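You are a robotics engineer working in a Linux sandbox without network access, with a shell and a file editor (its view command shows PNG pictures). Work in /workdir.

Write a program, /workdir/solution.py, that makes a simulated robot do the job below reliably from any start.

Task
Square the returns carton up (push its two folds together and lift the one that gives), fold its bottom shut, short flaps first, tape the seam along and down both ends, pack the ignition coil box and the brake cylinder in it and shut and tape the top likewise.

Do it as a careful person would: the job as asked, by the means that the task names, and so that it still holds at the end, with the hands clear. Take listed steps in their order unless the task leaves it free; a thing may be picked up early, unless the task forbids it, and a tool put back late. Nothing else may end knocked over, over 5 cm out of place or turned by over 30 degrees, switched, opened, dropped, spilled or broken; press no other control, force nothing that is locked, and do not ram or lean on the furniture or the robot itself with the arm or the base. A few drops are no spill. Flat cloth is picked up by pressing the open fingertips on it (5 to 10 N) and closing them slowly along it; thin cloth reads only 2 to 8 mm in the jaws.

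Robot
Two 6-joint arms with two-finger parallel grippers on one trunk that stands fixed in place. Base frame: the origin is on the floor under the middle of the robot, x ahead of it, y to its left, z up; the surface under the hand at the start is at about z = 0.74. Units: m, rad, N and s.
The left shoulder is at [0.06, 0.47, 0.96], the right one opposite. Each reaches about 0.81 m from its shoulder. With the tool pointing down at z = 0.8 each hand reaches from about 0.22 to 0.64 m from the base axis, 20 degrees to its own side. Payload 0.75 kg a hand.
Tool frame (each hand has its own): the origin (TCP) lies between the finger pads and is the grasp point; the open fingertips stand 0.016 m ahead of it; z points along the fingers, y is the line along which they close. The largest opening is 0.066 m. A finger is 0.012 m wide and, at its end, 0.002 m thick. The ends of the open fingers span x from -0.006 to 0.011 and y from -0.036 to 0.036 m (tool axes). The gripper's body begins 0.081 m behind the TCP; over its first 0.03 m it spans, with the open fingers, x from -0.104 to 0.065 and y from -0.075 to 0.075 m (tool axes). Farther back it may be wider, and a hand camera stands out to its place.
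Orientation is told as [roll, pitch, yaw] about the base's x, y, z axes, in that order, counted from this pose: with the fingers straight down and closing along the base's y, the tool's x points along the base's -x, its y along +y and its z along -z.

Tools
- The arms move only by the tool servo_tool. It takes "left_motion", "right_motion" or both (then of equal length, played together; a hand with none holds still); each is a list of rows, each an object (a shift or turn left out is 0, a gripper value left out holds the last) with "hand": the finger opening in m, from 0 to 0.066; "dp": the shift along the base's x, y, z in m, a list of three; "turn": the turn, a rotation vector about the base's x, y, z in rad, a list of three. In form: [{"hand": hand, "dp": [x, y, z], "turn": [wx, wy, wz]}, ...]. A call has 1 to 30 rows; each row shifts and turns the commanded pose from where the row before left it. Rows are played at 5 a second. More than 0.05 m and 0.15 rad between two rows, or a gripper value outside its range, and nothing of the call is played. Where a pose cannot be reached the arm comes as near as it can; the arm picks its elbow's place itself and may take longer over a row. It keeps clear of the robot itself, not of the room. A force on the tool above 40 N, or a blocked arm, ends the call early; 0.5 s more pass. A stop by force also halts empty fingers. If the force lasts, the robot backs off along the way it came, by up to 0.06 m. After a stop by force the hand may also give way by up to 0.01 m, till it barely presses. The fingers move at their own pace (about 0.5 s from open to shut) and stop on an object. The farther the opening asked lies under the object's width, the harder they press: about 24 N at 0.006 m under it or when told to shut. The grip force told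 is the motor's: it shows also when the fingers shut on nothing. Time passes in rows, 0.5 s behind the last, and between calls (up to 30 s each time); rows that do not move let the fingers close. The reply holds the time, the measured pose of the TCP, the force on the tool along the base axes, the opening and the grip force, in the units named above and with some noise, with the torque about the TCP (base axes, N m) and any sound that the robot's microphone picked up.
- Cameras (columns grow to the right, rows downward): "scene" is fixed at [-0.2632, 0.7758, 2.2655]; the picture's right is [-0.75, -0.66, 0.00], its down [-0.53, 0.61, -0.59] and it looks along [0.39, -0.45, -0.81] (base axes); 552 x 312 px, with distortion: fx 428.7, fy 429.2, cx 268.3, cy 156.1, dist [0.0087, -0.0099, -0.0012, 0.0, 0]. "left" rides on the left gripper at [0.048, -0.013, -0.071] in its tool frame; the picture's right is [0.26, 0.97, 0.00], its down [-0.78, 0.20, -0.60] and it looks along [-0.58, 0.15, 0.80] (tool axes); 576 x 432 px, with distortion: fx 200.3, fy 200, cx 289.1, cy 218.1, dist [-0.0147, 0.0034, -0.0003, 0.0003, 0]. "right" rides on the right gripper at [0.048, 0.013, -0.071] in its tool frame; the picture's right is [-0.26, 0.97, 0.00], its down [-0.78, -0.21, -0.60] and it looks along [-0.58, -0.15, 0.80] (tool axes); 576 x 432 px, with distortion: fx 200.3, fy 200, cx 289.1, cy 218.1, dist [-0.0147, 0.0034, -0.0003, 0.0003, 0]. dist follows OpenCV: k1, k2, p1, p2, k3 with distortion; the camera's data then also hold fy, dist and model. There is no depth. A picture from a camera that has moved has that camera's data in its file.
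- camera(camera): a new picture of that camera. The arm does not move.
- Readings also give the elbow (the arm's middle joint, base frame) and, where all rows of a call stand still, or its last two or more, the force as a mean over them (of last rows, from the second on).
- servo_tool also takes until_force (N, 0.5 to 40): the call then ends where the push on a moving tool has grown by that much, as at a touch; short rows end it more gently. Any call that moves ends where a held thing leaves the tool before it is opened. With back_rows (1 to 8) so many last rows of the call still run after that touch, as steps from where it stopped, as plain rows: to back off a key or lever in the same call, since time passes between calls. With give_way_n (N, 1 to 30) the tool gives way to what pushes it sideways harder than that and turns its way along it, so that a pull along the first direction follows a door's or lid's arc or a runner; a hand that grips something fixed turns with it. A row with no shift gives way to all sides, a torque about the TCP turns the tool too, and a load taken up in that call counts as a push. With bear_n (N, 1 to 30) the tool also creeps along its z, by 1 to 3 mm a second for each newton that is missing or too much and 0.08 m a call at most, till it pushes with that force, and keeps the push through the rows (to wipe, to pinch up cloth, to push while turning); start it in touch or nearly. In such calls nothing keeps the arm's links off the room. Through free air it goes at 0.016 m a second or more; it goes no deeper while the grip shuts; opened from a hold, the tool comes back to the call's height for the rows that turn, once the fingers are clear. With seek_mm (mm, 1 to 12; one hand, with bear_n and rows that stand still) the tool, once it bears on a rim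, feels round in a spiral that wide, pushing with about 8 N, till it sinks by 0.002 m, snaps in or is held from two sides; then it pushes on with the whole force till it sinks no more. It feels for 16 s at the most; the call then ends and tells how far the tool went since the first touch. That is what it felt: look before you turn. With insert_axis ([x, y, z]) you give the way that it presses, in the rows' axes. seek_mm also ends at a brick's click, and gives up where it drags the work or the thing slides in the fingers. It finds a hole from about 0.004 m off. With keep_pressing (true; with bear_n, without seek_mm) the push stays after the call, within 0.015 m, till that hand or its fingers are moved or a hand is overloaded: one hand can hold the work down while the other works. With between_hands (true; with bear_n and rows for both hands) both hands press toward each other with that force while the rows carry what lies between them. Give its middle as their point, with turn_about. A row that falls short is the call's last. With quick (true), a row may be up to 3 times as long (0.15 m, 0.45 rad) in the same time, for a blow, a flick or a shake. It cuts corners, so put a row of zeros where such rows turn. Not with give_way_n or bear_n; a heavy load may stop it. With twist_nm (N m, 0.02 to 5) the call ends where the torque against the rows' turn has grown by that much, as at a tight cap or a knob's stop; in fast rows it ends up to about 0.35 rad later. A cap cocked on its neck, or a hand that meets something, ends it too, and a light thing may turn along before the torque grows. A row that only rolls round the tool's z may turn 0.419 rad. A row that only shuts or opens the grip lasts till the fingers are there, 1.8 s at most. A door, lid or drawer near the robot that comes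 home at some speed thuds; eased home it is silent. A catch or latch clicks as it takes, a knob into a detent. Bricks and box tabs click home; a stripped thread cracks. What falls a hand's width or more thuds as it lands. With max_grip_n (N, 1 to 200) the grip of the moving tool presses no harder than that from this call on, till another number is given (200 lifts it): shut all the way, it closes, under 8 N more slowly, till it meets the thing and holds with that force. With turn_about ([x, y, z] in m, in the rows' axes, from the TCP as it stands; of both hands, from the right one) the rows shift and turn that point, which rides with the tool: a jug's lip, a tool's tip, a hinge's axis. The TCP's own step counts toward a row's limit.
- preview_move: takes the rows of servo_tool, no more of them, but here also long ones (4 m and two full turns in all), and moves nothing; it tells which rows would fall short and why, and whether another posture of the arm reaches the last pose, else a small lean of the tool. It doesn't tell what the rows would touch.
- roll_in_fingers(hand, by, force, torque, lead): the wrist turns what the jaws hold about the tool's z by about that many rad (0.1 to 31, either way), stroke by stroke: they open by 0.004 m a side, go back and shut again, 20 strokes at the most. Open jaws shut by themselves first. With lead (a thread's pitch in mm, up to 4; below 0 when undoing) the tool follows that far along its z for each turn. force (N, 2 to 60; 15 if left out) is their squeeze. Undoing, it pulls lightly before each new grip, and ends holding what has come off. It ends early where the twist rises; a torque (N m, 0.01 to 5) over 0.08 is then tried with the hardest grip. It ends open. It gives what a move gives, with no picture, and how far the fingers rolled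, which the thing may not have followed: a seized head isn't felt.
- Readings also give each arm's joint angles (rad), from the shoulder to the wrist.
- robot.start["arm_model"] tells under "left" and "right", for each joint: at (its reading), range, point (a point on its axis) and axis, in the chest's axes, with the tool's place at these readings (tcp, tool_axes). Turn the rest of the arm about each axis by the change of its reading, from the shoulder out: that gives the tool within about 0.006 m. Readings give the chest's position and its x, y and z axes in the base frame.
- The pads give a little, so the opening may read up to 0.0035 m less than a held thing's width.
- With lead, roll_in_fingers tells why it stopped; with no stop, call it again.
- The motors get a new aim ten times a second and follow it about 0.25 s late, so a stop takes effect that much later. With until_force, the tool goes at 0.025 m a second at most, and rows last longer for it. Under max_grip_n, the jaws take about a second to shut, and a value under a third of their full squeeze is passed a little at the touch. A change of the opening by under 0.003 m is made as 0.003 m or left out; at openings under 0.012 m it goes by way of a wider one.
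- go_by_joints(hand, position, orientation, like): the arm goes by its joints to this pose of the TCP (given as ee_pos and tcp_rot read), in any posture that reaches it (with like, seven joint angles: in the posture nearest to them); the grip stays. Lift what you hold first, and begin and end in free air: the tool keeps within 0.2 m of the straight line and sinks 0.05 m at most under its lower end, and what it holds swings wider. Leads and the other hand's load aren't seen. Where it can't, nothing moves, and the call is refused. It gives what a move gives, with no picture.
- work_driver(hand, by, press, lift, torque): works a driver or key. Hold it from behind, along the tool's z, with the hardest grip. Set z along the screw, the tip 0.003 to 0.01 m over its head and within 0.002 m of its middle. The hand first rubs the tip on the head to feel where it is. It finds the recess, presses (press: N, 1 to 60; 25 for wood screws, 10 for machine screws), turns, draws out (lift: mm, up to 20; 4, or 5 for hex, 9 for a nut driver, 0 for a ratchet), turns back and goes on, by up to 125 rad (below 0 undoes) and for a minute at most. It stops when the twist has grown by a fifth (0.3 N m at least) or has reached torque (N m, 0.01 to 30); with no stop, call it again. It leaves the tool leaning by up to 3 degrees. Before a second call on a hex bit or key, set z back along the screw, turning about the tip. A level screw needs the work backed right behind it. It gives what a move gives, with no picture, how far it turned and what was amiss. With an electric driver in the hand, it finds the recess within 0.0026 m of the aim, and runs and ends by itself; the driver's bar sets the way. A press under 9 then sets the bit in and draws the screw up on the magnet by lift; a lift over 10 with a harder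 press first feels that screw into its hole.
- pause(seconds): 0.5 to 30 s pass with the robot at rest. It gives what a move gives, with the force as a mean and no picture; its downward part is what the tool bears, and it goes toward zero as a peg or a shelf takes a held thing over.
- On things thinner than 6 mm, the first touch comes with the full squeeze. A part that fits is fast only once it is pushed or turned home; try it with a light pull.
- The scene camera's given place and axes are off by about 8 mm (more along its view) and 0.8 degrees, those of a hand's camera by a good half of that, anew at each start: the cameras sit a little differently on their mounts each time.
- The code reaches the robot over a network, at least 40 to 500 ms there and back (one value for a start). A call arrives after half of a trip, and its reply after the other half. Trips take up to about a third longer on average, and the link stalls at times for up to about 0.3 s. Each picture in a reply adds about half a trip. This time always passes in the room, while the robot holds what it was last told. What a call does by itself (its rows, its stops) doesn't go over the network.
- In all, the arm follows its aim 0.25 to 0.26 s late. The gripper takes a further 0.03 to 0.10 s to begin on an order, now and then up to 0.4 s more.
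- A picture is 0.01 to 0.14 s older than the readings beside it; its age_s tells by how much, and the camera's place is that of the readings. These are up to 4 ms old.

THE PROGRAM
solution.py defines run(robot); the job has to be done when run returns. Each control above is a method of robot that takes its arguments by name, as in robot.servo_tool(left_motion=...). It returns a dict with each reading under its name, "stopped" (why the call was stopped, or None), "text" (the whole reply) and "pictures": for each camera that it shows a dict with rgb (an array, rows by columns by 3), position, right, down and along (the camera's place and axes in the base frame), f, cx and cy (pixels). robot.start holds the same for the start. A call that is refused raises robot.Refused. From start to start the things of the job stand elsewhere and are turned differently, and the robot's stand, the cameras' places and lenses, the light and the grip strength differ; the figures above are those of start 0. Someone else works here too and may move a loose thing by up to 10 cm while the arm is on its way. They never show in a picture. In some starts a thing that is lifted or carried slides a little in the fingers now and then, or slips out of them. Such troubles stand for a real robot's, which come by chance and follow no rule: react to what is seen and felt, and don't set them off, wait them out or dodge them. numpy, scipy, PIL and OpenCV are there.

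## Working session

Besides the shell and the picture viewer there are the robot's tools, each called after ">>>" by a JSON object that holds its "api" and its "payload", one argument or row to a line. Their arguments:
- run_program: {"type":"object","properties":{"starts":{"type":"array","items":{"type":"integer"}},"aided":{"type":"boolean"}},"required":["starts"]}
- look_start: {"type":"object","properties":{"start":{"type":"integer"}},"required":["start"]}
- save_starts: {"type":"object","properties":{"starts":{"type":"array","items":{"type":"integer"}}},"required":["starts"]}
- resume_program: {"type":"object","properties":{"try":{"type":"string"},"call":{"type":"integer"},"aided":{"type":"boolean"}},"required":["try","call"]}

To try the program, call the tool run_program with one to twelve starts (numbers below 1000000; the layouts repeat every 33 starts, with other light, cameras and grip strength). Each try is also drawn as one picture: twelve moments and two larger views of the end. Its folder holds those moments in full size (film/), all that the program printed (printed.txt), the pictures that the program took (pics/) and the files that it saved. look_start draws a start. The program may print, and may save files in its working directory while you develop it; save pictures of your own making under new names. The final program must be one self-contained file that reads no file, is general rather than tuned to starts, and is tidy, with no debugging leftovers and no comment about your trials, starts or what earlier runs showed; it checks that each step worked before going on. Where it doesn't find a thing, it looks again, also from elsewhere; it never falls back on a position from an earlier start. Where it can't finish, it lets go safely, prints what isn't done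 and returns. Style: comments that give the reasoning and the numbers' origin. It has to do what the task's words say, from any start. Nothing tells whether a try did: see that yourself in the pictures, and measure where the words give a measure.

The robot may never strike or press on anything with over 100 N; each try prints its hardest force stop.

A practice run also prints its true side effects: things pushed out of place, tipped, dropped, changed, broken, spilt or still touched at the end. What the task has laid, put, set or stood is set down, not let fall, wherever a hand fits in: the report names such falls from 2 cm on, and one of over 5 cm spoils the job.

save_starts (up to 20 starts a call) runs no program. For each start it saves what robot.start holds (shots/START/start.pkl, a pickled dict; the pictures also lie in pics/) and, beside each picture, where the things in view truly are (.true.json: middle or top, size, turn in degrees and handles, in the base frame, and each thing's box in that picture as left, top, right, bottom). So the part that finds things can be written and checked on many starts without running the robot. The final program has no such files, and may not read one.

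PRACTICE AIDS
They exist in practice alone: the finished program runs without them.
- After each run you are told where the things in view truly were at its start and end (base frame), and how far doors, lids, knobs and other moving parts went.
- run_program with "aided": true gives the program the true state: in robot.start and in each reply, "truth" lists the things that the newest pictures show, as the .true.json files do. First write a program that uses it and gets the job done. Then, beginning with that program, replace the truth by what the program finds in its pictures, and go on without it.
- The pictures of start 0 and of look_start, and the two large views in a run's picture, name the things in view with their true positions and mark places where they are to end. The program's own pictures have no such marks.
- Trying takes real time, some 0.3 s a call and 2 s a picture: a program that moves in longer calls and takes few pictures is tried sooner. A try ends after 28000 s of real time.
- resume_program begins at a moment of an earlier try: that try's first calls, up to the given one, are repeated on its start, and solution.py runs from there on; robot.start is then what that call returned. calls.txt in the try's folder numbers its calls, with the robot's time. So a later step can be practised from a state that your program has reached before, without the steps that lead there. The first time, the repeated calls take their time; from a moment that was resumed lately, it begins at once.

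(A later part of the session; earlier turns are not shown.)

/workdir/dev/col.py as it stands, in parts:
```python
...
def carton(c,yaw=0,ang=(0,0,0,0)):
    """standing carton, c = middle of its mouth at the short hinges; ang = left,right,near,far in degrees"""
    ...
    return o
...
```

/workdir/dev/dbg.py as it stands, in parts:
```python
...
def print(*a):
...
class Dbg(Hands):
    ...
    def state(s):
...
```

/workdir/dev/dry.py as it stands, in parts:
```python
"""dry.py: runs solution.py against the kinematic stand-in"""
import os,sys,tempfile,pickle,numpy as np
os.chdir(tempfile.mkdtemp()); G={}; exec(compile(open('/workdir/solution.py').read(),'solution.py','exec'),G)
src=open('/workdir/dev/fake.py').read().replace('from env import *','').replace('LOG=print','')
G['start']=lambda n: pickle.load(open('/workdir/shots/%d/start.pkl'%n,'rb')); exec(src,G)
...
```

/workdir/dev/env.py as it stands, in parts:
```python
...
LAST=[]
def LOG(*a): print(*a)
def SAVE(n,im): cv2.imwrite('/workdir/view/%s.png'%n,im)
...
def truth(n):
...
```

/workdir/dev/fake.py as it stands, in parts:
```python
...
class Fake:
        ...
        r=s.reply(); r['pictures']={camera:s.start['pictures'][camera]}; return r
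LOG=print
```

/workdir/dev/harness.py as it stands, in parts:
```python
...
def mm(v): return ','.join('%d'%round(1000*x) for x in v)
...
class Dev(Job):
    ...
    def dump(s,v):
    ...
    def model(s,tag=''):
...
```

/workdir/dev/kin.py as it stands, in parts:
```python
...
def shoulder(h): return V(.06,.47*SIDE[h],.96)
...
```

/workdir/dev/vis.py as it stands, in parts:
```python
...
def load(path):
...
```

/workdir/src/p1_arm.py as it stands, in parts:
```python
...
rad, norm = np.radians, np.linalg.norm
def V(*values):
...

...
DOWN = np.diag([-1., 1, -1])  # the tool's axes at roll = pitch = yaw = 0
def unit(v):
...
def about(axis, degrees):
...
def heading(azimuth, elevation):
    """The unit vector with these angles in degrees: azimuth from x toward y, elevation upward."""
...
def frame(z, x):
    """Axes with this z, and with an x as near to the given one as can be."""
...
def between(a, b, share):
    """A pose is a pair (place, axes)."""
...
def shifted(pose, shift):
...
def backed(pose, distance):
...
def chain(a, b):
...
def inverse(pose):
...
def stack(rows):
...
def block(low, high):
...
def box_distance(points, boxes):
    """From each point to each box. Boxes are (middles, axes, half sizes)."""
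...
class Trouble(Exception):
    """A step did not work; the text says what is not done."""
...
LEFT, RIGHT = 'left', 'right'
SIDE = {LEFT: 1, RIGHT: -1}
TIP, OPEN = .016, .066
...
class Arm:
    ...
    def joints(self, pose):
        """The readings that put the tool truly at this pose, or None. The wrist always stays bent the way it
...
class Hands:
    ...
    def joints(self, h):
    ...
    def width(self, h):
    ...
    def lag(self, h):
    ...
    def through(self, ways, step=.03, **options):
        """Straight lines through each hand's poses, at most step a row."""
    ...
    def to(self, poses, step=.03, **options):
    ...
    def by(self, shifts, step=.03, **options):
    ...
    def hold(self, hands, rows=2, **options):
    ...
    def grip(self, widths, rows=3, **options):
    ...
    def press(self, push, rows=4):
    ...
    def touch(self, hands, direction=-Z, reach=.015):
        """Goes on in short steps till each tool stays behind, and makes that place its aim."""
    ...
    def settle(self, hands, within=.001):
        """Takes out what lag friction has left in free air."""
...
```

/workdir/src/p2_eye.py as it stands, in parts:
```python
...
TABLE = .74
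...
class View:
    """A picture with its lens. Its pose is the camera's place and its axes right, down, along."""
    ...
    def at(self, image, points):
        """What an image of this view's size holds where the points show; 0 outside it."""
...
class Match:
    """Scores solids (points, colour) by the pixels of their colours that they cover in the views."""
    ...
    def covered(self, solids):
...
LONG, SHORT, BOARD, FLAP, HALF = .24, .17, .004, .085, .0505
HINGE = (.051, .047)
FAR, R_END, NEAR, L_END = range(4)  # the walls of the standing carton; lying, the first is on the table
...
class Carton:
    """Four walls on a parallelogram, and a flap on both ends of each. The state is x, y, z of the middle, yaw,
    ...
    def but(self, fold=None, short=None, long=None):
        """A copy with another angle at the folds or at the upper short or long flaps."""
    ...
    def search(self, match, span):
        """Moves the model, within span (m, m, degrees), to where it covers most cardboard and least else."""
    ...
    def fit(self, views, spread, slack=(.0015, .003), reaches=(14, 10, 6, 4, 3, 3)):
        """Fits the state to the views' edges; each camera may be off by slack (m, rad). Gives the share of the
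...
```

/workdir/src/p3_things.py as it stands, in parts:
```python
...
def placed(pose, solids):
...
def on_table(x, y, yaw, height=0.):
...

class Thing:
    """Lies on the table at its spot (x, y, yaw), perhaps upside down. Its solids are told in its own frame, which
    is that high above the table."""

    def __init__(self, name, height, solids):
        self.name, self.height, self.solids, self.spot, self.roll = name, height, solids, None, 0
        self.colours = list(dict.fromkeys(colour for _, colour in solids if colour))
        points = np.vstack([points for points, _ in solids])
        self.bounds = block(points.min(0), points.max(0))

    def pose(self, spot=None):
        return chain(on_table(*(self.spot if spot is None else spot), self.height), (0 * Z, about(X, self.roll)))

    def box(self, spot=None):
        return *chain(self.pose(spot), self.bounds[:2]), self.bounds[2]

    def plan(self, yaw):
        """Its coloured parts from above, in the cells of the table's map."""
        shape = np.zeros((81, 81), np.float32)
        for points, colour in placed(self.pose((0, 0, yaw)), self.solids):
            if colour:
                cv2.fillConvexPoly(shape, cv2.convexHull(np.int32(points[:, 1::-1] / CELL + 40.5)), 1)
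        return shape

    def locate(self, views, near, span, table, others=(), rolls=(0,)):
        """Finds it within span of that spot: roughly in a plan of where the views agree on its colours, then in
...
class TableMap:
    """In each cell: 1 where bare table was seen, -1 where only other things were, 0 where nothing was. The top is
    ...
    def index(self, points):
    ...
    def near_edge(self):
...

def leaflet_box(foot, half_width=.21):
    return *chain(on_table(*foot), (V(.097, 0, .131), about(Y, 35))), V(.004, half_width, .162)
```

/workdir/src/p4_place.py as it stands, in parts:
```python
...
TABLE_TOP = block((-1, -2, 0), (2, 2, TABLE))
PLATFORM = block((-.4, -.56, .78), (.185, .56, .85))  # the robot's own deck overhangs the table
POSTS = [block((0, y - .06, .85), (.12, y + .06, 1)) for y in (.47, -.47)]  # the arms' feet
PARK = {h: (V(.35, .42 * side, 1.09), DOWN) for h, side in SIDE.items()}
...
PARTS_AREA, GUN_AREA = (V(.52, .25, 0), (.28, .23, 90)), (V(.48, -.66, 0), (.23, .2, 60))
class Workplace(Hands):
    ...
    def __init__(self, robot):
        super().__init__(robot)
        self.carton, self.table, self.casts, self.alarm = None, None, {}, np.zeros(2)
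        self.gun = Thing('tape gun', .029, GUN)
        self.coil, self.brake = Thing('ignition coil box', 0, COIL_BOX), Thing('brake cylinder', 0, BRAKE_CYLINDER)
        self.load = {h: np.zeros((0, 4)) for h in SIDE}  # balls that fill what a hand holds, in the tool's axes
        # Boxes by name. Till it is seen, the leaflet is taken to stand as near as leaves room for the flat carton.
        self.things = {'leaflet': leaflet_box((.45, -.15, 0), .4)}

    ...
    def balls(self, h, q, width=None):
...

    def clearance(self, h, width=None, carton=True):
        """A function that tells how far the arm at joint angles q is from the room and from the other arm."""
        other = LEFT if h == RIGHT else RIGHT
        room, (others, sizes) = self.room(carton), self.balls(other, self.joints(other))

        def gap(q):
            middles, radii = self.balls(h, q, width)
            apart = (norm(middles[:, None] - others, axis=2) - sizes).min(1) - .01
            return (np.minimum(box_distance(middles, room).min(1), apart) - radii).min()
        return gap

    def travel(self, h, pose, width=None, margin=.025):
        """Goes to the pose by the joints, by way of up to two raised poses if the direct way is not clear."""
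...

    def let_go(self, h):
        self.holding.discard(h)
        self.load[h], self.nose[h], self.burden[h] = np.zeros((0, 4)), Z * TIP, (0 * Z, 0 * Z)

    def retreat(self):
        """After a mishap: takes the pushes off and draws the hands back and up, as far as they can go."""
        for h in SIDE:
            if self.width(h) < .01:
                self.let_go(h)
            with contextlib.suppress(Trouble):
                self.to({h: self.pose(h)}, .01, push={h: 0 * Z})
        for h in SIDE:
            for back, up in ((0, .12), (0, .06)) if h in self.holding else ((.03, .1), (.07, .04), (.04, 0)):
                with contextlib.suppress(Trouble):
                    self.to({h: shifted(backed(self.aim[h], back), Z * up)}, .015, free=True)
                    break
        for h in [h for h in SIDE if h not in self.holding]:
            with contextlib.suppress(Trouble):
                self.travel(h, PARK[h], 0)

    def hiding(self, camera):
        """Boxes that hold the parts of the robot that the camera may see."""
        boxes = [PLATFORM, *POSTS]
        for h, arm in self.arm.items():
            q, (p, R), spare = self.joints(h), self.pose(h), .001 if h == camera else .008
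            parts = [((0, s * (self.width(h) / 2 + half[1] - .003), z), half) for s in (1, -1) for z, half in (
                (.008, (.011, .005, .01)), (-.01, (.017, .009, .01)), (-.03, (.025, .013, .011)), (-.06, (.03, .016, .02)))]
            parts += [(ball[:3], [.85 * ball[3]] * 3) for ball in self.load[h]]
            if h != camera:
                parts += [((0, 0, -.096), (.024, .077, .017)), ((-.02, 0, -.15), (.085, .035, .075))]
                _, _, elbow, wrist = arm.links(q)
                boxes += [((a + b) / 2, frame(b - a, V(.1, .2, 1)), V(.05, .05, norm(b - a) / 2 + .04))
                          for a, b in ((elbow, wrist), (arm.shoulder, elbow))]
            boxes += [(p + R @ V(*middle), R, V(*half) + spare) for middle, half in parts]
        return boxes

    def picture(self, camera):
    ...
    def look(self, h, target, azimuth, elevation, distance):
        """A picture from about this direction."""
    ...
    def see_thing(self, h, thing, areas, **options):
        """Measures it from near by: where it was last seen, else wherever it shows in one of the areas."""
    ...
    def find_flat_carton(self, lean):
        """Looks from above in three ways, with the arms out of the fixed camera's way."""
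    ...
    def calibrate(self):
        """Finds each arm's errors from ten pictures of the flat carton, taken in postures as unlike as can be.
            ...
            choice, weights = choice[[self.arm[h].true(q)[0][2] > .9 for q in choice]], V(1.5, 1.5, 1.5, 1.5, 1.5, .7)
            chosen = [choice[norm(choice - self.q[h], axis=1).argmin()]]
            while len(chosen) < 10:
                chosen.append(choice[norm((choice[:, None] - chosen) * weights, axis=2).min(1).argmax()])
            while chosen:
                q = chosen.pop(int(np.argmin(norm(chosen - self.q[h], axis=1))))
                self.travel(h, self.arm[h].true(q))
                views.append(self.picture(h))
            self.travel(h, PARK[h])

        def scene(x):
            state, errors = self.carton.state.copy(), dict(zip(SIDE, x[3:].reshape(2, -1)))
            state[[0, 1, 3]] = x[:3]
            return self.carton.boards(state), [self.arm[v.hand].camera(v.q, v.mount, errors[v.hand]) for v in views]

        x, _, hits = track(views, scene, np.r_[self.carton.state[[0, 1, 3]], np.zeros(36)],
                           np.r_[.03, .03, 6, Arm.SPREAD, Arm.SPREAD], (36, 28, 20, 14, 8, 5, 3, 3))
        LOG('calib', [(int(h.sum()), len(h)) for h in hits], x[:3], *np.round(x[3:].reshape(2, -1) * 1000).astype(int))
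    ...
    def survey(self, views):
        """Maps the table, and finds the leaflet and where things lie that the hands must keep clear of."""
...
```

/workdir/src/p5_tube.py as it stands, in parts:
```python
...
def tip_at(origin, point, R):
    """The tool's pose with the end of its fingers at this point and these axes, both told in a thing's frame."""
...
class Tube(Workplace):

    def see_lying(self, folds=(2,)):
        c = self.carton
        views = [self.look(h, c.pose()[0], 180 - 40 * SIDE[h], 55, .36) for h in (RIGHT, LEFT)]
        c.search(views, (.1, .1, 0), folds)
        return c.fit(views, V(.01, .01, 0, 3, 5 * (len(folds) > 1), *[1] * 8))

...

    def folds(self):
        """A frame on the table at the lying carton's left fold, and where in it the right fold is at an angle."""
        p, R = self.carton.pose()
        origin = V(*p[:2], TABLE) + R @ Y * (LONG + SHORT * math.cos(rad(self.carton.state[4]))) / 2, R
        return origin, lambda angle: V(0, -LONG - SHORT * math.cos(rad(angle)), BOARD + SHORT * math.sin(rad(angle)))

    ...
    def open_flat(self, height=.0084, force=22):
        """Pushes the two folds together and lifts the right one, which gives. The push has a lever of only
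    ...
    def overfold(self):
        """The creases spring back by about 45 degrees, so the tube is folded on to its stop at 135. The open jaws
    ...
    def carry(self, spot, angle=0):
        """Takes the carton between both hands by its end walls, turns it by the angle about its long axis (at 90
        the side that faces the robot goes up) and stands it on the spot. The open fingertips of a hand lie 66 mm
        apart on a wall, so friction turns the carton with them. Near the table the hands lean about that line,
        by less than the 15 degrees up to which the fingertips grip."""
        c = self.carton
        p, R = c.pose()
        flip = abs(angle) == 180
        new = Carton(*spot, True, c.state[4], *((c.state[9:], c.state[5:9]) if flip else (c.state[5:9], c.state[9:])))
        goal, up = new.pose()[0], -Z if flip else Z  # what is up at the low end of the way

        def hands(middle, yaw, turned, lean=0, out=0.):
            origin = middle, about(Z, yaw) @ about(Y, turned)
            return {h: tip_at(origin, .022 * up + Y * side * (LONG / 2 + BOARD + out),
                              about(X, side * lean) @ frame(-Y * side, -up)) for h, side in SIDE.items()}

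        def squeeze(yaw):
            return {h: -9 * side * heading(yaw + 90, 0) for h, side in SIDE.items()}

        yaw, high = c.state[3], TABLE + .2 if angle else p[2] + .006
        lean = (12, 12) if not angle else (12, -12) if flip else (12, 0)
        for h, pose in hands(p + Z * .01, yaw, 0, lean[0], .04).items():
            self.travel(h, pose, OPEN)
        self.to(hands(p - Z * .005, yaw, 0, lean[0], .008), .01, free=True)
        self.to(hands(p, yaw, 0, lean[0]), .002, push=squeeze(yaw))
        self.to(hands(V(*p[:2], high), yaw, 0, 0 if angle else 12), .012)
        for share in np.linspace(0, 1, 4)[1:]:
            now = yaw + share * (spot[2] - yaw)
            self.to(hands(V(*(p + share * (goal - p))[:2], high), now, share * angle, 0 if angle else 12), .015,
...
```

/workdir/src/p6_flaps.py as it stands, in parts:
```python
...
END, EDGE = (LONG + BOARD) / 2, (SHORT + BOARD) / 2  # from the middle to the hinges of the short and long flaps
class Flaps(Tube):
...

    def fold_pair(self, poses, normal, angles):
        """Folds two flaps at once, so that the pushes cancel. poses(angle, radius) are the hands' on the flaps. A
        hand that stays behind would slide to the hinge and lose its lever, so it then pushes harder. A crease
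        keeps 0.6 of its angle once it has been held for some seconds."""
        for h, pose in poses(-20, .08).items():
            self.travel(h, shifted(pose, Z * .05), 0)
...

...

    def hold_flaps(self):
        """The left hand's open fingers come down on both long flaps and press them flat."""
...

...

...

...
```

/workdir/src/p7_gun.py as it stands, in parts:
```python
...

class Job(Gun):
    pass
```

```bash
cd /workdir && cp -r src old/src2 && python3 - <<'E'
p='src/p3_things.py'; s=open(p).read()
a=s.index("class Thing:"); b=s.index("    def plan(self, yaw)")
s=s[:a]+'''class Thing:
    """Lies at its spot (x, y, yaw), perhaps upside down. Its solids are told in its own frame, which is that high
    above the table."""

    def __init__(self, name, height, solids):
        self.name, self.height, self.solids, self.spot, self.roll = name, height, solids, None, 0
        self.colours = list(dict.fromkeys(colour for _, colour in solids if colour))
        points = np.vstack([points for points, _ in solids])
        self.bounds = block(points.min(0), points.max(0))

    def pose(self, spot=None):
        return chain(on_table(*(self.spot if spot is None else spot), self.height), (0 * Z, about(X, self.roll)))

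    def box(self, spot=None):
        return *chain(self.pose(spot), self.bounds[:2]), self.bounds[2]

'''+s[b:]
s=s.replace("""def leaflet_box(""","""def outline_points(box):
    \"\"\"Points all over a box, close enough together to tell its distance from another.\"\"\"
    return box[0] + (V(*itertools.product((-1, -.5, 0, .5, 1), (-1, 0, 1), (-1, 1))) * box[2]) @ box[1].T


def leaflet_box(""")
open(p,'w').write(s)

p='src/p4_place.py'; s=open(p).read()
s=s.replace("self.carton, self.table, self.casts, self.alarm = None, None, {}, np.zeros(2)","self.carton, self.table, self.casts = None, None, {}")
s=s.replace("""    def let_go(self, h):""","""    def park(self, *hands):
        for h in hands:
            if norm(self.aim[h][0] - PARK[h][0]) > .01:
                self.travel(h, PARK[h], 0)

    def let_go(self, h):""")
s=s.replace("""                self.travel(h, PARK[h], 0)

    def hiding(self, camera):""","""                self.park(h)

    def hiding(self, camera, loads=True):""")
s=s.replace("for ball in self.load[h]]\n            if h != camera","for ball in self.load[h] if loads]\n            if h != camera")
s=s.replace("""        for h in SIDE:
            self.travel(h, PARK[h], 0)
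        views = [self.picture('scene')""","""        self.park(*SIDE)
        views = [self.picture('scene')""")
s=s.replace("""        for h in SIDE:
            self.travel(h, PARK[h])""","""        self.park(*SIDE)""").replace("            self.travel(h, PARK[h])\n","            self.park(h)\n")
open(p,'w').write(s)

p='src/p5_tube.py'; s=open(p).read()
a=s.index("    def see_lying"); b=s.index("    def folds(self)")
s=s[:a]+'''    def see_carton(self, *options):
        """Keeps the option that best fits two pictures, or more from elsewhere if it does not fit well."""
        hands = [h for h in SIDE if h not in self.holding]
        target, views = self.carton.pose()[0] + Z * .04, []
        for turned, elevation, distance, span in ((50, 46, .34, (.05, .05, 0)), (95, 38, .36, (.1, .1, 20)),
                                                  (15, 65, .45, (.2, .2, 60))):
            ways = [(h, 180 - turned * SIDE[h]) for h in hands] + [(LEFT, 125 - turned)] * (len(hands) == 1)
            views += [self.look(h, target, azimuth, elevation, distance) for h, azimuth in ways]
            match, tried = Match(views, [cardboard], 4), copy.deepcopy(options or [self.carton])
            best = tried[np.argmax([option.search(match, span) for option in tried])]
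            share, count = best.fit(views, V(.01, .01, .002 * best.standing, 3, 4, *[2] * 4, *[6 if best.standing else 2] * 4))
            LOG('  see_carton', round(share, 2), count)
            if share > .6 and count > 40:
                self.carton = best
                self.model()
                self.park(*hands)
                return best
        raise Trouble('the carton is not found')

    def stands_at(self, spot, within):
        """A degree of yaw counts as 2 mm."""
        return norm((self.carton.state[[0, 1, 3]] - spot) * V(1, 1, .002)) < within

    def flat_spot(self):
        """Where to square the carton: 0.345 m ahead lets its flaps rise clear of the deck, and 0.175 m to the
        right leaves the left side of the table to the parts. It is shifted where the leaflet or the gun is near."""
        room = stack([PLATFORM, self.things['leaflet'], self.things[self.gun.name]])

        def score(spot):
            flat = Carton(*spot)
            gaps = [box_distance(outline_points((*flat.pose(), V(.136, .205, .004))), room)[:, 1:].min()]
            for h, side in SIDE.items():
                q = self.arm[h].joints(tip_at(on_table(*spot), Y * side * .217, frame(heading(-90 * side, -50), -X)))
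                gaps.append(-1 if q is None else self.gap(h, q, 0, room))
            return min(*gaps, .025) - norm((spot - V(.345, -.175, 0)) * V(.2, .05, .0003))

        return max(map(np.array, itertools.product((.33, .345), np.arange(-.235, -.05, .02), range(-20, 21, 5))), key=score)

    def drag_flat(self, goal):
        """Slides the flat carton with the open fingertips on its middle, or as near it as the deck allows. It
        slides on the table at 0.55 times the load; the fingers grip it better than that."""
        gap = self.clearance(RIGHT, OPEN, carton=False)
        for ahead, lean in ((0, -15), (0, 0), (.04, 0), (.08, 0), (-.04, -15), (-.08, -15)):
            start, end = (tip_at(on_table(*spot), V(ahead, 0, .014), about(Y, lean) @ DOWN)
                          for spot in (self.carton.state[[0, 1, 3]], goal))
            if all(q is not None and gap(q) > .012 for q in map(self.arm[RIGHT].joints, (start, end, shifted(start, Z * .05)))):
                break
        else:
            raise Trouble('the flat carton cannot be reached')
        self.travel(RIGHT, shifted(start, Z * .05), OPEN)
        self.to({RIGHT: shifted(start, Z * .006)}, .008)
        self.touch([RIGHT], reach=.02)
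        end[0][2] = self.aim[RIGHT][0][2]
        self.press({RIGHT: 5 * unit(end[0] - start[0]) - 10 * Z})
        self.to({RIGHT: end}, .01)
        self.press({RIGHT: -3 * Z})
        self.by({RIGHT: Z * .05}, .015, free=True)
        self.carton.state[[0, 1, 3]] = goal

'''+s[b:]
s=s.replace("""        new = Carton(*spot, True, c.state[4], *((c.state[9:], c.state[5:9]) if flip else (c.state[5:9], c.state[9:])))""",
"""        new = Carton(*spot, True, c.state[4], *c.state[5:].reshape(2, 4)[::-1 if angle else 1])""")
s=s.replace("lean = (12, 12) if not angle else (12, -12) if flip else (12, 0)","lean = (20, -12) if flip else (12, 0) if angle else (12, 12)")
open(p,'w').write(s)

p='src/p4_place.py'; s=open(p).read()
s=s.replace("""    def clearance(self, h,""","""    def gap(self, h, q, width, room):
        middles, radii = self.arm[h].balls(q, width)
        return (box_distance(middles, room).min(1) - radii).min()

    def clearance(self, h,""")
open(p,'w').write(s)

p='src/p6_flaps.py'; s=open(p).read()
a=s.index("    def fold_pair"); b=s.index("    def hold_flaps")
s=s[:a]+'''    def fold_pair(self, poses, normal, start, angles, wait):
        """Folds two flaps at once, so that the pushes cancel. poses(angle, radius) are the hands' on the flaps, and
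        they push along normal(hand, angle). A hand that stays behind would slide to the hinge and lose its lever,
        so it then pushes harder. A crease keeps 0.6 of its angle once it has been held for some seconds."""
        for h, pose in poses(start, .08).items():
            self.travel(h, shifted(pose, Z * .05), 0)
        self.to(poses(start), .012, free=True)
        force = dict.fromkeys(SIDE, 6.)
        for angle in angles:
            self.to(poses(angle), .006, push={h: force[h] * normal(h, angle) for h in SIDE})
            behind = {h: -self.lag(h) @ normal(h, angle) for h in SIDE}
            LOG('   fold', angle, np.round([*force.values()], 1), np.round([*behind.values()], 3))
            if max(behind.values()) > .03:
                raise Trouble('a flap jams')
            force = {h: np.clip(force[h] + 400 * behind[h], 3, 15) for h in SIDE}
        self.hold(SIDE, 5 * wait)
        self.through({h: [poses(a)[h] for a in np.linspace(angles[-1], .4 * angles[-1], 4)] for h in SIDE}, .008, free=True)
        self.by({h: Z * .1 + .02 * side * self.top()[1][:, 1] for h, side in SIDE.items()}, .02, free=True)

    def fold_short_flaps(self):
        """Folded to 154 degrees, which upright fingers just allow, they stay flat by themselves."""
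        top = self.top()

        def poses(angle, radius=.05):
            point = V(0, END, HINGE[1] - HINGE[0]) + radius * heading(-90, 90 - angle) + .005 * heading(90, angle)
            lean = np.interp(angle, (60, 130), (25, 0))
            return {h: tip_at(top, point * V(1, side, 1), frame(heading(-90 * side, lean - 90), -Y * side))
                    for h, side in SIDE.items()}

        self.fold_pair(poses, lambda h, angle: -top[1] @ heading(90 * SIDE[h], angle), -18,
                       (15, 45, 75, 105, 130, 145, 156), 8)
        self.carton = self.carton.but(short=92)

    def fold_long_flaps(self, sense=1):
        """Inward, or with sense -1 outward, which makes room for the gripper. The left hand takes the near flap and
        the right hand the far one, each leaning to its own side."""
        top, now = self.top(), self.carton.state[[9 + FAR, 9 + NEAR]]

        def poses(angle, radius=.068):
            point = V(-EDGE, -.015, 0) + radius * heading(0, 90 - angle) + .005 * sense * heading(180, angle)
            return {h: tip_at(top, point * V(side, side, 1), frame(heading(-90 * side, -48 if sense > 0 else -62), Z))
                    for h, side in SIDE.items()}

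        if sense > 0:
            start, angles = now.min() - 16, [a for a in (-15, -2, 10, 18, 26, 34, 42, 52, 64, 77, 90) if a > now.min()]
        else:
            start, angles = now.max() + 14, (-8, -20, -32, -45)
        self.fold_pair(poses, lambda h, angle: -sense * top[1] @ heading(90 + 90 * SIDE[h], angle), start, angles, 12)
        self.carton = self.carton.but(long=.6 * angles[-1])

'''+s[b:]
open(p,'w').write(s)
E
cat > src/p8_parts.py <<'E'


# ---------------------------------------------------------------------------------------------- the two parts

# The height of the middle, how far beyond it the fingertips go, how far the hand may lean across the part, the
# opening, the part's width and the grip. 12 N bears the coil box and spares its thin card.
HOLDS = {'ignition coil box': (.028, 0, (0,), OPEN, .05, 12), 'brake cylinder': (.019, .006, (0, -10, 10, -20, 20), .05, .033, 20)}
FLOOR = .006  # the carton's bottom is one or two boards thick


class Parts(Gun):

    def grasps(self, part):
        """Poses of the hand in the part's frame, each with a cost for being far from upright."""
        height, depth, leans, *_ = HOLDS[part.name]
        return [(1e-4 * (abs(tilt) + 2 * abs(lean)),
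                 tip_at((Z * height, about(Z, half) @ about(X, lean)), -depth * Z, about(Y, tilt) @ DOWN))
                for half in (0, 180) for tilt in (0, -15, 15, -30, 30, -45, 45, -58, 58) for lean in leans]

    def in_carton(self, spot):
        p, R = self.carton.pose()
        return self.carton.standing and (abs((on_table(*spot)[0] - p) @ R)[:2] < V(SHORT, LONG) / 2).all()

    def way_down(self, part, spot, grasp, room):
        """How much room the hand and the part have on their best straight way to this spot, and its two ends.
        Into the carton it begins above the flaps, which reach 0.19 m high."""
        inside, opening = self.in_carton(spot), HOLDS[part.name][3]
        end = shifted(chain(on_table(*spot), grasp), Z * FLOOR * inside)
        body, best = outline_points(chain(on_table(*spot), part.bounds[:2]) + part.bounds[2:]), (-1, None, None)
        for rise in [V(0, y, .215) for y in (0, .03, .06)] if inside else [.04 * Z - .05 * end[1][:, 2]]:
            shifts = np.linspace(0 * Z, rise, 7 if inside else 3)
            qs = [self.arm[LEFT].joints(shifted(end, shift)) for shift in shifts]
            if all(q is not None for q in qs) and self.gap(LEFT, qs[0], opening, stack([TABLE_TOP])) > 0:
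                gap = min(*(self.gap(LEFT, q, opening, room) for q in qs), .025,
                          box_distance((body + shifts[:, None]).reshape(-1, 3), room).min())
                if gap > best[0]:
                    best = gap, shifted(end, rise), end
        return best

    def plan(self, part, goals):
        """The ways down to the part and to the best of the goals (cost, spot) with one and the same grasp, or None."""
        boards = [b for b in zip(*self.carton.boards()) if b[0][2] > TABLE + .02 or not self.carton.standing]
        room = stack([PLATFORM, *POSTS, *boards, *(box for name, box in self.things.items() if name != part.name)])
        picks = [(cost, grasp, self.way_down(part, part.spot, grasp, room)) for cost, grasp in self.grasps(part)]
        best, found = -1, None
        for (price, spot), (cost, grasp, pick) in itertools.product(sorted(goals, key=lambda goal: goal[0]), picks):
            if pick[0] > .002 and pick[0] - price - cost > best:
                place = self.way_down(part, spot, grasp, room)
                score = min(pick[0], place[0]) - price - cost
                if place[0] > .002 and score > best:
                    best, found = score, (grasp, pick[1:], place[1:], spot)
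        LOG('  plan', part.name, part.spot, found and (found[3], round(best, 4), np.round(found[0][1][:, 2], 2)))
        return found

    def free_spots(self, part, keep_out):
        """Goals on the table, clear of the boxes in keep_out, from which an upright hand can take the part."""
        others = stack([box for name, box in self.things.items() if name != part.name] + [PLATFORM])
        goals = []
        for spot in itertools.product(np.arange(.26, .64, .02), np.arange(.08, .56, .02), range(0, 180, 30)):
            reach = norm(self.arm[LEFT].shoulder[:2] - spot[:2])
            if .28 < reach < .6:
                middle, axes, half = part.box(spot)
                points = outline_points((middle, axes, half))
                if (self.table.top[self.table.index(outline_points((middle, axes, half + .01)))].all()
                        and box_distance(points, keep_out).min() > 0 and box_distance(points, others).min() > .035):
                    goals.append((.1 * max(reach - .53, 0) + .02 * (.56 - spot[1]), V(*spot)))
        return goals

    def still_there(self, h, thing, **options):
        """A last look from just above it, as someone may have moved it meanwhile."""
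        seen, others = copy.copy(thing), [box for name, box in self.things.items() if name != thing.name]
        view = self.picture(h)
        gains = Match([view], seen.colours, 2, others).covered(placed(thing.pose(), thing.solids))
        quality = gains.sum() / (abs(gains).sum() + 50)
        LOG('  still there', thing.name, round(quality, 2), round(abs(gains).sum()))
        if quality < .3 and abs(gains).sum() > 100:
            raise Trouble(f'the {thing.name} has been moved')

    def move_part(self, part, grasp, pick, place, spot):
        *_, opening, width, force = HOLDS[part.name]
        self.park(RIGHT)
        self.travel(LEFT, pick[0], opening)
        self.still_there(LEFT, part)
        self.settle([LEFT])
        self.to({LEFT: pick[1]}, .01, free=True)
        self.grip({LEFT: 0}, 8, max_grip_n=force)
        self.hold([LEFT], 1, max_grip_n=force)
        if not width - .008 < self.width(LEFT) < width + .008:
            self.grip({LEFT: opening}, max_grip_n=200)
            self.to({LEFT: pick[0]}, .015, free=True)
            raise Trouble(f'the {part.name} is not between the fingers')
        (p, R), (middle, _, half) = inverse(grasp), part.bounds
        self.load[LEFT] = V(*[(*p + R @ (middle + X * x * half[0]), norm(half[1:])) for x in (-.6, 0, .6)])
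        self.holding.add(LEFT)
        self.way_back = pick
        del self.things[part.name]
        self.to({LEFT: pick[0]}, .012, free=True)
        self.travel(LEFT, place[0])
        self.set_down(part, place, opening)
        part.spot = spot

    def set_down(self, part, way, opening):
        """Lowers the part till it bears, which may be early if it has slid in the fingers."""
        self.to({LEFT: between(*way, 1 - .02 / (way[0][0] - way[1][0])[2])}, .012, free=True)
        self.to({LEFT: shifted(way[1], Z * .014)}, .004, free=True)
        self.settle([LEFT])
        self.touch([LEFT], reach=.03)
        self.let_go(LEFT)
        self.grip({LEFT: min(opening, self.width(LEFT) + .012)}, 4, max_grip_n=200)
        self.to({LEFT: way[0]}, .015, free=True)

    def swing_round(self, part):
        """Far out the hand reaches only by pointing along the part. So one that lies crosswise is pushed at its
        farther end, which turns it about a point 25 mm beyond its middle."""
        p, R = part.pose()
        outward = unit((p - self.arm[LEFT].shoulder) * V(1, 1, 0))
        along, across = (R[:, i] * np.sign(R[:, i] @ outward) for i in (0, 1))
        pivot, sense, half = p - .025 * along, np.sign(np.cross(along, across)[2]), part.bounds[2]
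        lever = (.025 + half[0] - .014) * along - (half[1] + .003) * across + .02 * Z
        axes = frame(outward * math.cos(rad(38)) - Z * math.sin(rad(38)), -Z)
        end = min(np.degrees(math.acos(min(along @ outward, 1))) - 15, 55)
        way = [backed((pivot + about(Z, sense * a) @ lever, axes), TIP) for a in np.linspace(0, end, 6)]
        way = [pose for pose in way if self.arm[LEFT].joints(pose) is not None]
        if end < 10 or len(way) < 3:
            raise Trouble(f'the {part.name} is out of reach')
        self.travel(LEFT, shifted(way[0], .05 * Z - .04 * across), 0)
        self.through({LEFT: [shifted(way[0], -.025 * across), *way]}, .006, free=True)
        self.by({LEFT: .03 * Z - .05 * outward}, .012, free=True)

    def move_aside(self, part, keep_out):
        plan = self.plan(part, self.free_spots(part, keep_out))
        if plan:
            self.move_part(part, *plan)
        else:
            self.swing_round(part)

    def see_packed(self, part):
        """Whether it lies in the carton; if so, it has its spot there."""
        seen, p = copy.copy(part), self.carton.pose()[0]
        seen.height, views = FLOOR, [self.look(h, V(*p[:2], TABLE), 90 * SIDE[h], 80, .36) for h in (RIGHT, LEFT)]
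        others = [box for name, box in self.things.items() if name != part.name]
        quality = seen.locate(views, V(*p[:2], 0), (.07, .1, 90), self.table, others)
        LOG('  see_packed', part.name, seen.spot, round(quality, 2))
        if quality > .3:
            part.spot, self.things[part.name] = seen.spot, seen.box()
        return quality > .3
E
cat > src/p9_job.py <<'E'


# ---------------------------------------------------------------------------------------------- the job

class Job(Parts):
    """Each step looks at its work and either finds it done (True) or does the next thing to it."""

    def persist(self, step, *arguments, tries=5):
        why = 'it does not come out right'
        for _ in range(tries):
            try:
                if step(*arguments):
                    return
            except Trouble as trouble:
                why = trouble
                LOG('!! TROUBLE', step.__name__, trouble)
                self.retreat()
        raise Trouble(why)

    def get_bearings(self, leans):
        self.find_flat_carton(next(leans))
        self.survey(self.calibrate())
        return True

    def middle_spot(self):
        """Where both arms reach all of the standing carton alike."""
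        return V(max(.335, self.table.near_edge() + .1), 0, 0)

    def taping_spot(self, upright):
        """Where the right arm can hold the gun at both end walls and the left still reaches the top."""
        return V(max(.32, self.table.near_edge() + .115), -.17 if upright else -.2, 15)

    def clear_table(self, part):
        """Gets the part out of the way of the flat carton and of the left hand, which takes the carton low down."""
        self.see_thing(LEFT, part, [PARTS_AREA])
        flats = [(*carton.pose(), V(.16, .235, .1)) for carton in (self.carton, Carton(*self.flat_spot()))]
        lane = block((0, -1, 0), (self.middle_spot()[0] + .115, .35, 1))
        if box_distance(outline_points(part.box()), stack([lane, flats[1]])).min() > -.008:
            return True
        self.move_aside(part, stack([lane, *flats]))

    def square_up(self, heights):
        fold = self.see_carton(*(self.carton.but(fold=angle) for angle in (2, 25, 48, 70, 88, 105))).state[4]
        if fold > 80:
            return True
        if fold > 12:
            return self.overfold()
        self.carton.state[4], spot = 2, self.flat_spot()
        if self.stands_at(spot, .018):
            self.open_flat(next(heights))
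        else:
            self.drag_flat(spot)

    def stand_up(self, shut):
        """Stands the carton with an open end up. The bottom's flaps are those that faced the robot at the start."""
        spot = self.carton.state[[0, 1, 3]]
        c = self.see_carton(self.carton, *(Carton(*spot, standing, 90, *ends) for standing in (True, False)
                                           for ends in {(shut, 0), (0, shut)}))
        if c.standing and c.state[9:].max() < 45:
            return True
        self.carry(self.middle_spot(), -180 if c.standing else 90)

    def bring_to(self, spot, within):
        self.see_carton()
        return self.stands_at(spot, within) or self.carry(spot)

    def long_flaps(self, *angles):
        c = self.see_carton(self.carton, *(self.carton.but(long=angle) for angle in angles))
        return c.state[[9 + FAR, 9 + NEAR]]

    def crease_flaps(self):
        """Long flaps that stay upright have jammed on the short ones, which are then folded anew."""
        angles = self.long_flaps(-27, 0, 25, 40, 54)
        if angles.min() > 46:
            return True
        if not self.stands_at(self.middle_spot(), .035):
            return self.carry(self.middle_spot())
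        if angles.max() < 15:
            self.fold_short_flaps()
            if self.see_carton(self.carton, self.carton.but(short=0)).state[[9 + R_END, 9 + L_END]].min() < 75:
                return False
        self.fold_long_flaps()

    def spread_flaps(self):
        return self.long_flaps(0, -14, -27).max() < -16 or self.fold_long_flaps(-1)

    def pack(self, part, y, limit):
        """The parts lie crosswise near the middle, where the short flaps swing past them."""
        p, R = self.see_carton().pose()
        if self.see_packed(part):
            if abs((part.pose()[0] - p) @ R[:, 1]) + abs(part.pose()[1][:, 0] @ R[:, 1]) * part.bounds[2][0] < limit:
                return True
        else:
            self.see_thing(LEFT, part, [PARTS_AREA])
        plan = self.plan(part, [(0, V(*(p + R[:, 1] * y)[:2], self.carton.state[3]))])
        if plan:
            self.move_part(part, *plan)
        elif self.in_carton(part.spot):
            return True
        else:
            self.move_aside(part, stack([(p, R, V(.17, .17, .2))]))
E
cat > dev/plan.py <<'E'
"""offline check of the part planner on the 33 layouts"""
from fake import *
import builtins
def LOG(*a): pass
def table(left,near=.17):
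    t=TableMap.__new__(TableMap); t.points=V(.1,-1.05,TABLE)+.005*np.stack([*np.indices((180,330)),np.zeros((180,330))],-1); t.top=(t.points[...,1]<left-.015)&(t.points[...,0]>near); return t
def setup(n):
    T=truth(n); s=Job(Fake(n)); s.touch=lambda *a,**k:None; s.still_there=lambda *a,**k:None; s.model=lambda *a:None
    for t in (s.coil,s.brake): t.spot=V(*T[t.name]['centre'][:2],T[t.name]['yaw']); s.things[t.name]=t.box()
    L=T.get('carton leaflet',dict(centre=(.7,-.2),yaw=-90)); yaw=L['yaw']+90; s.things['leaflet']=leaflet_box((*(V(*L['centre'][:2])-.097*heading(yaw,0)[:2]),yaw))
    s.gun.spot=V(.45,-.62,10); s.things[s.gun.name]=s.gun.box()
    c=T['returns carton']; yaw=c['yaw']+90; s.carton=Carton(*(V(*c['centre'][:2])-.085*heading(yaw+90,0)[:2]),yaw)
    s.table=table(max(.28,max(s.coil.spot[1],s.brake.spot[1])+.08),.28 if n in(11,14,23) else .17)
    return s
if __name__=='__main__':
  for n in (list(map(int,sys.argv[1:])) or range(33)):
    try: s=setup(n)
    except KeyError as e: print(n,'no truth',e); continue
    t0=time.time(); o='%2d flat %s'%(n,s.flat_spot()); s.see_thing=lambda *a,**k:None
    def mv(part,grasp,pick,place,spot):
        global o; o+=' %s->(%.2f %.2f %d) z%s'%(part.name[0],*spot,np.round(grasp[1][:2,2],1)); part.spot=spot; s.things[part.name]=part.box()
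    def sw(part):
        global o; o+=' SWING'+part.name[0]; Parts.swing_round(s,part); d=part.spot[:2]-V(.06,.47); a=np.degrees(math.atan2(d[1],d[0])); rel=(part.spot[2]-a+90)%180-90; part.spot=V(*(part.spot[:2]+.015*unit(d)),a+np.sign(rel)*max(15,abs(rel)-50)); s.things[part.name]=part.box()
    s.move_part=mv; s.swing_round=sw; s.park(*SIDE)
    try:
        for p in (s.coil,s.brake):
            for i in range(3):
                if s.clear_table(p): break
        s.carton=Carton(*s.middle_spot(),True,90,90,0).but(long=-27); s.see_carton=lambda *a:s.carton; s.see_packed=lambda p:s.in_carton(p.spot); o+=' ||'
        for p,y in ((s.brake,-.043),(s.coil,.014)):
            for i in range(4):
                if s.pack(p,y,.05): break
    except Trouble as e: o+=' TROUBLE %s'%e
    print(o,'%.0fs'%(time.time()-t0))
E
sed -i 's/^class Job(Gun):/class Nothing:/' src/p7_gun.py; cd dev; sed -i 's/^LOG=print//' fake.py; python3 - <<'E'
s=open('env.py').read(); s=s.replace("def LOG(*a): print(*a)","import os\ndef LOG(*a):\n    if not os.environ.get('Q'): print(*a)"); open('env.py','w').write(s)
E
nproc; Q=1 python3 plan.py 0 1 3
```

```text
2
 0 flat [ 0.345 -0.175  0.   ] i->(0.34 0.40 0) z[0. 0.] b->(0.48 0.40 0) z[0. 0.] || b->(0.48 0.40 0) z[0. 0.] b->(0.48 0.40 0) z[0. 0.] b->(0.48 0.40 0) z[0. 0.] b->(0.48 0.40 0) z[0. 0.] i->(0.34 0.01 0) z[0. 0.] 4s
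 1 flat [ 0.345 -0.175  0.   ] SWINGb TROUBLE the brake cylinder is out of reach 1s
3 no truth 'returns carton'
```

```bash
cd /workdir/dev; cat > c2.py <<'E'
from plan import *
s=setup(1); part=s.brake
boards=list(zip(*s.carton.boards())); room=stack([PLATFORM,*POSTS,*boards,*(b for n,b in s.things.items() if n!=part.name)])
print([round(s.way_down(part,part.spot,g,room)[0],3) for c,g in s.grasps(part)][:20])
print(len(s.free_spots(part,stack([block((0,-1,0),(.45,.35,1))]))))
s=setup(0); s.carton=Carton(.335,0,0,True,90,90,0).but(long=-27); part=s.brake
boards=[b for b in zip(*s.carton.boards()) if b[0][2]>TABLE+.02]; room=stack([PLATFORM,*POSTS,*boards])
for part,y in ((s.brake,-.043),(s.coil,.014)):
  for c,g in s.grasps(part):
    w=s.way_down(part,V(.335,y,0),g,room)
    if w[0]>-.02: print(part.name[0],np.round(g[1][:,2],2),np.round(g[1][0,0],1),round(w[0],3),w[1][0]-w[2][0])
E
python3 c2.py
```

```text
[np.float64(0.023), np.float64(0.023), np.float64(0.023), np.float64(0.019), np.float64(0.023), np.float64(0.023), np.float64(0.023), np.float64(0.023), np.float64(0.016), np.float64(0.023), np.float64(0.018), np.float64(0.019), np.float64(0.016), np.float64(0.019), -1, np.float64(0.023), np.float64(0.02), np.float64(0.023), np.float64(0.012), -1]
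1
b [ 0.  0. -1.] -1.0 -0.001 [0.    0.03  0.215]
b [ 0.   -0.17 -0.98] -1.0 -0.002 [0.    0.    0.215]
b [ 0.   -0.34 -0.94] -1.0 -0.005 [0.    0.    0.215]
b [ 0.26  0.   -0.97] -1.0 -0.01 [0.    0.    0.215]
b [ 0.26 -0.17 -0.95] -1.0 -0.01 [0.    0.    0.215]
b [ 0.26  0.17 -0.95] -1.0 -0.018 [0.    0.06  0.215]
b [ 0.26 -0.33 -0.91] -1.0 -0.01 [0.    0.    0.215]
b [ 0.  0. -1.] 1.0 -0.001 [0.    0.03  0.215]
b [-0.   -0.17 -0.98] 1.0 -0.002 [0.    0.    0.215]
b [-0.   -0.34 -0.94] 1.0 -0.005 [0.    0.    0.215]
b [-0.26 -0.17 -0.95] 1.0 -0.011 [0.    0.03  0.215]
b [-0.26 -0.33 -0.91] 1.0 -0.011 [0.    0.    0.215]
i [ 0.  0. -1.] -1.0 0.006 [0.    0.    0.215]
i [ 0.26  0.   -0.97] -1.0 -0.003 [0.    0.    0.215]
i [ 0.5   0.   -0.87] -0.9 -0.016 [0.    0.    0.215]
i [ 0.  0. -1.] 1.0 0.006 [0.    0.    0.215]
i [-0.26  0.   -0.97] 1.0 -0.003 [0.    0.03  0.215]
i [-0.5   0.   -0.87] 0.9 -0.016 [0.    0.06  0.215]
```

```bash
cd /workdir/dev; cat > c2.py <<'E'
from env import *
import json
out={}; ims=[]
for n in range(33):
    S=start(n); T=truth(n); P=V(.1,-1.05,TABLE)+.005*np.stack([*np.indices((180,330)),np.zeros((180,330))],-1)
    vs=[View(S['pictures'][c]) for c in ('scene','left')]
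    g=[v.at(v.gains(green,1),P)>.5 for v in vs]
    e=[]
    for m in g:
        prof=cv2.morphologyEx(np.uint8(m),cv2.MORPH_OPEN,np.ones((5,5)))[30:110].mean(0); e.append(round(P[0,np.flatnonzero(prof>.15).max(),1],2) if (prof>.15).any() else 0)
    ys=[T[k]['centre'][1] for k in ('ignition coil box','brake cylinder') if k in T]
    print(n,e,max(ys),end=' | '); out[n]=min(x for x in e if x>max(ys)) if max(e)>max(ys) else max(ys)+.1
print(); print({k:float(v) for k,v in out.items()}); json.dump(out,open('edges.json','w'))
E
python3 c2.py | sed 's/np.float64//g'
```

```text
0 [(0.44), (0.46)] 0.373 | 1 [(0.44), (0.42)] 0.191 | 2 [(0.34), (0.4)] 0.211 | 3 [(0.31), 0] 0.193 | 4 [(0.36), (0.38)] 0.241 | 5 [(0.29), (0.27)] 0.152 | 6 [(0.58), (0.5)] 0.384 | 7 [(0.4), (0.38)] 0.281 | 8 [(0.34), (0.33)] 0.204 | 9 [(0.34), (0.4)] 0.216 | 10 [(0.38), (0.48)] 0.327 | 11 [(0.38), (0.45)] 0.32 | 12 [(0.38), (0.4)] 0.227 | 13 [(0.44), (0.4)] 0.237 | 14 [(0.3), (0.36)] 0.225 | 15 [(0.34), (0.29)] 0.23 | 16 [(0.23), (0.36)] 0.29 | 17 [(0.4), (0.42)] 0.225 | 18 [(0.5), (0.51)] 0.357 | 19 [(0.4), (0.37)] 0.272 | 20 [(0.41), (0.4)] 0.199 | 21 [(0.27), (0.29)] 0.188 | 22 [(0.4), (0.43)] 0.282 | 23 [(0.46), (0.48)] 0.277 | 24 [(0.49), (0.49)] 0.405 | 25 [(0.36), 0] 0.209 | 26 [(0.29), (0.31)] 0.264 | 27 [(0.4), (0.43)] 0.269 | 28 [(0.29), (0.34)] 0.217 | 29 [(0.36), (0.42)] 0.237 | 30 [(0.28), (0.31)] 0.153 | 31 [(0.34), (0.41)] 0.162 | 32 [(0.32), (0.4)] 0.186 | 
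{0: 0.44, 1: 0.42, 2: 0.34, 3: 0.31, 4: 0.36, 5: 0.27, 6: 0.5, 7: 0.38, 8: 0.33, 9: 0.34, 10: 0.38, 11: 0.38, 12: 0.38, 13: 0.4, 14: 0.3, 15: 0.29, 16: 0.36, 17: 0.4, 18: 0.5, 19: 0.37, 20: 0.4, 21: 0.27, 22: 0.4, 23: 0.46, 24: 0.49, 25: 0.36, 26: 0.29, 27: 0.4, 28: 0.29, 29: 0.36, 30: 0.28, 31: 0.34, 32: 0.32}
```

```bash
cd /workdir && python3 - <<'E'
p='src/p8_parts.py'; s=open(p).read()
s=s.replace("np.arange(.26, .64, .02), np.arange(.08, .56, .02)","np.arange(.26, .73, .02), np.arange(.08, .56, .02)").replace("if .28 < reach < .6:","if .28 < reach < .68:")
s=s.replace('''"""Goals on the table, clear of the boxes in keep_out, from which an upright hand can take the part."""''','''"""Goals on the table, clear of the boxes in keep_out. Up to 0.53 m out an upright hand can take the part."""''')
open(p,'w').write(s)
p='src/p9_job.py'; s=open(p).read()
s=s.replace("plan = self.plan(part, [(0, V(*(p + R[:, 1] * y)[:2], self.carton.state[3]))])","plan = self.plan(part, [(0, V(*(p + R @ V(x, y, 0))[:2], self.carton.state[3])) for x in (-.013, .013)])")
open(p,'w').write(s)
p='dev/plan.py'; s=open(p).read()
s=s.replace("c=T['returns carton']","c=T.get('returns carton',dict(centre=(.36,-.1),yaw=-90))").replace("max(.28,max(s.coil.spot[1],s.brake.spot[1])+.08)","json.load(open('edges.json'))[str(n)]")
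open(p,'w').write(s)
E
cd dev; (Q=1 python3 plan.py $(seq 0 16) > /tmp/a.txt 2>&1 & Q=1 python3 plan.py $(seq 17 32) > /tmp/b.txt 2>&1; wait); cat /tmp/a.txt /tmp/b.txt | sed 's/flat \[ 0.345 -0.175  0.   \]//; s/z\[-\?0. *-\?0. *\]//g; s/0\././g; s/  */ /g'
```

```text
 0 i->(.34 .38 0) b->(.48 .38 0) || b->(.32 -.04 0) z[ . -.2] i->(.34 .38 0) i->(.34 .38 0) i->(.34 .38 0) i->(.34 .38 0) 3s
 1 b->(.50 .36 0) || b->(.32 -.04 0) z[ . -.2] i->(.32 .36 0) i->(.32 .36 0) i->(.32 .36 0) i->(.32 .36 0) 3s
 2 i->(.48 .26 90) || b->(.32 -.04 0) z[-.3 -.2] i->(.28 .28 0) i->(.28 .28 0) i->(.28 .28 0) i->(.28 .28 0) 2s
 3 b->(.50 .26 0) || b->(.32 -.04 0) z[ . -.2] SWINGi TROUBLE the left hand cannot reach [.7 .25 .77] 2s
 4 b->(.48 .28 90) || b->(.32 -.04 0) z[ . -.2] i->(.30 .30 0) z[-.3 . ] i->(.30 .30 0) i->(.30 .30 0) i->(.30 .30 0) 3s
 5 b->(.66 .22 0) z[ .3 -.2] || b->(.35 -.04 0) z[ .3 -.2] i->(.52 .22 0) z[.3 . ] i->(.48 .22 0) i->(.48 .22 0) i->(.48 .22 0) 3s
 6 flat [ .345 -.175 -5. ] || b->(.32 -.04 0) z[ . -.2] i->(.34 .44 0) i->(.34 .44 0) i->(.34 .44 0) i->(.34 .44 0) 2s
 7 i->(.52 .32 0) b->(.50 .22 30) || b->(.32 -.04 0) z[ . -.2] i->(.30 .32 0) i->(.30 .32 0) i->(.30 .32 0) i->(.30 .32 0) 3s
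 8 i->(.52 .28 0) b->(.50 .18 30) || b->(.32 -.04 0) z[ . -.2] i->(.28 .28 0) i->(.28 .28 0) i->(.28 .28 0) i->(.28 .28 0) 3s
 9 || b->(.35 -.04 0) z[-. -.2] i->(.28 .28 0) z[-.5 . ] i->(.28 .28 0) i->(.28 .28 0) i->(.28 .28 0) 2s
10 b->(.48 .20 90) || b->(.32 -.04 0) z[ . -.2] i->(.30 .32 0) i->(.30 .32 0) i->(.30 .32 0) i->(.30 .32 0) 3s
11 b->(.56 .32 0) || b->(.37 -.04 0) z[ . -.2] i->(.36 .32 0) z[-.3 . ] i->(.36 .32 0) i->(.36 .32 0) i->(.36 .32 0) 3s
12 i->(.52 .32 0) b->(.50 .22 30) || b->(.32 -.04 0) z[ . -.2] i->(.30 .32 0) i->(.30 .32 0) i->(.30 .32 0) i->(.30 .32 0) 4s
13 flat [ .33 -.115 5. ] i->(.52 .34 0) b->(.50 .24 30) || b->(.32 -.04 0) z[ . -.2] i->(.32 .34 0) i->(.32 .34 0) i->(.32 .34 0) i->(.32 .34 0) 4s
14 b->(.52 .22 90) || b->(.37 -.04 0) z[ . -.2] SWINGi i->(.38 .24 0) z[ .5 -. ] i->(.36 .24 0) i->(.36 .24 0) 2s
15 b->(.50 .24 0) || b->(.32 -.04 0) z[ . -.2] i->(.38 .24 0) z[.7 . ] i->(.28 .24 0) i->(.28 .24 0) i->(.28 .24 0) 3s
16 flat [ .33 -.095 -1. ] b->(.50 .30 0) || b->(.32 -.04 0) z[ . -.2] i->(.30 .30 0) i->(.30 .30 0) i->(.30 .30 0) i->(.30 .30 0) 3s
17 b->(.50 .34 0) || b->(.32 -.04 0) z[ . -.2] i->(.32 .34 0) z[-.5 . ] i->(.32 .34 0) i->(.32 .34 0) i->(.32 .34 0) 3s
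18 b->(.34 .44 0) || b->(.32 -.04 0) z[ . -.2] i->(.34 .44 0) i->(.34 .44 0) i->(.34 .44 0) i->(.34 .44 0) 3s
19 i->(.52 .30 0) b->(.50 .20 30) || b->(.32 -.04 0) z[ . -.2] i->(.30 .30 0) i->(.30 .30 0) i->(.30 .30 0) i->(.30 .30 0) 3s
20 i->(.52 .34 0) b->(.50 .24 30) || b->(.32 -.04 0) z[ . -.2] i->(.32 .34 0) i->(.32 .34 0) i->(.32 .34 0) i->(.32 .34 0) 3s
21 b->(.66 .18 60) z[ . -.3] || b->(.32 -.04 0) z[ . -.3] i->(.48 .22 0) i->(.48 .22 0) i->(.48 .22 0) i->(.48 .22 0) 3s
22 b->(.50 .34 0) || b->(.32 -.04 0) z[ . -.2] i->(.32 .34 0) z[.3 . ] i->(.32 .34 0) i->(.32 .34 0) i->(.32 .34 0) 3s
23 b->(.34 .40 0) || b->(.37 -.04 0) z[ . -.2] SWINGi TROUBLE the left hand cannot reach [.68 .21 .77] 1s
24 b->(.48 .44 0) || b->(.32 -.04 0) z[ . -.2] i->(.34 .42 0) i->(.34 .42 0) i->(.34 .42 0) i->(.34 .42 0) 3s
25 b->(.66 .28 150) z[-.3 .2] || b->(.32 -.04 0) z[-.3 -.2] i->(.30 .30 0) i->(.30 .30 0) i->(.30 .30 0) i->(.30 .30 0) 2s
26 i->(.48 .20 90) || b->(.32 -.04 0) z[ . -.2] i->(.28 .24 0) z[-.3 . ] i->(.28 .24 0) i->(.28 .24 0) i->(.28 .24 0) 2s
27 || b->(.32 -.04 0) z[ . -.2] SWINGi TROUBLE the left hand cannot reach [.68 .23 .77] 1s
28 b->(.48 .20 90) || b->(.32 -.04 0) z[ . -.2] i->(.28 .24 0) z[-.3 . ] i->(.28 .24 0) i->(.28 .24 0) i->(.28 .24 0) 3s
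29 b->(.48 .16 90) || b->(.30 .30 0) z[-.3 . ] b->(.32 -.04 0) z[ . -.2] i->(.30 .30 0) i->(.30 .30 0) i->(.30 .30 0) i->(.30 .30 0) 4s
30 b->(.64 .22 0) z[.3 . ] || b->(.35 -.04 0) z[ .3 -.2] i->(.52 .22 0) z[.3 . ] i->(.48 .22 0) i->(.48 .22 0) i->(.48 .22 0) 3s
31 b->(.50 .28 0) || b->(.32 -.04 0) z[ . -.2] i->(.32 .28 0) z[.3 . ] i->(.28 .28 0) i->(.28 .28 0) i->(.28 .28 0) 3s
32 i->(.52 .26 0) || b->(.32 -.04 0) z[ . -.3] i->(.28 .26 0) i->(.28 .26 0) i->(.28 .26 0) i->(.28 .26 0) 3s
```

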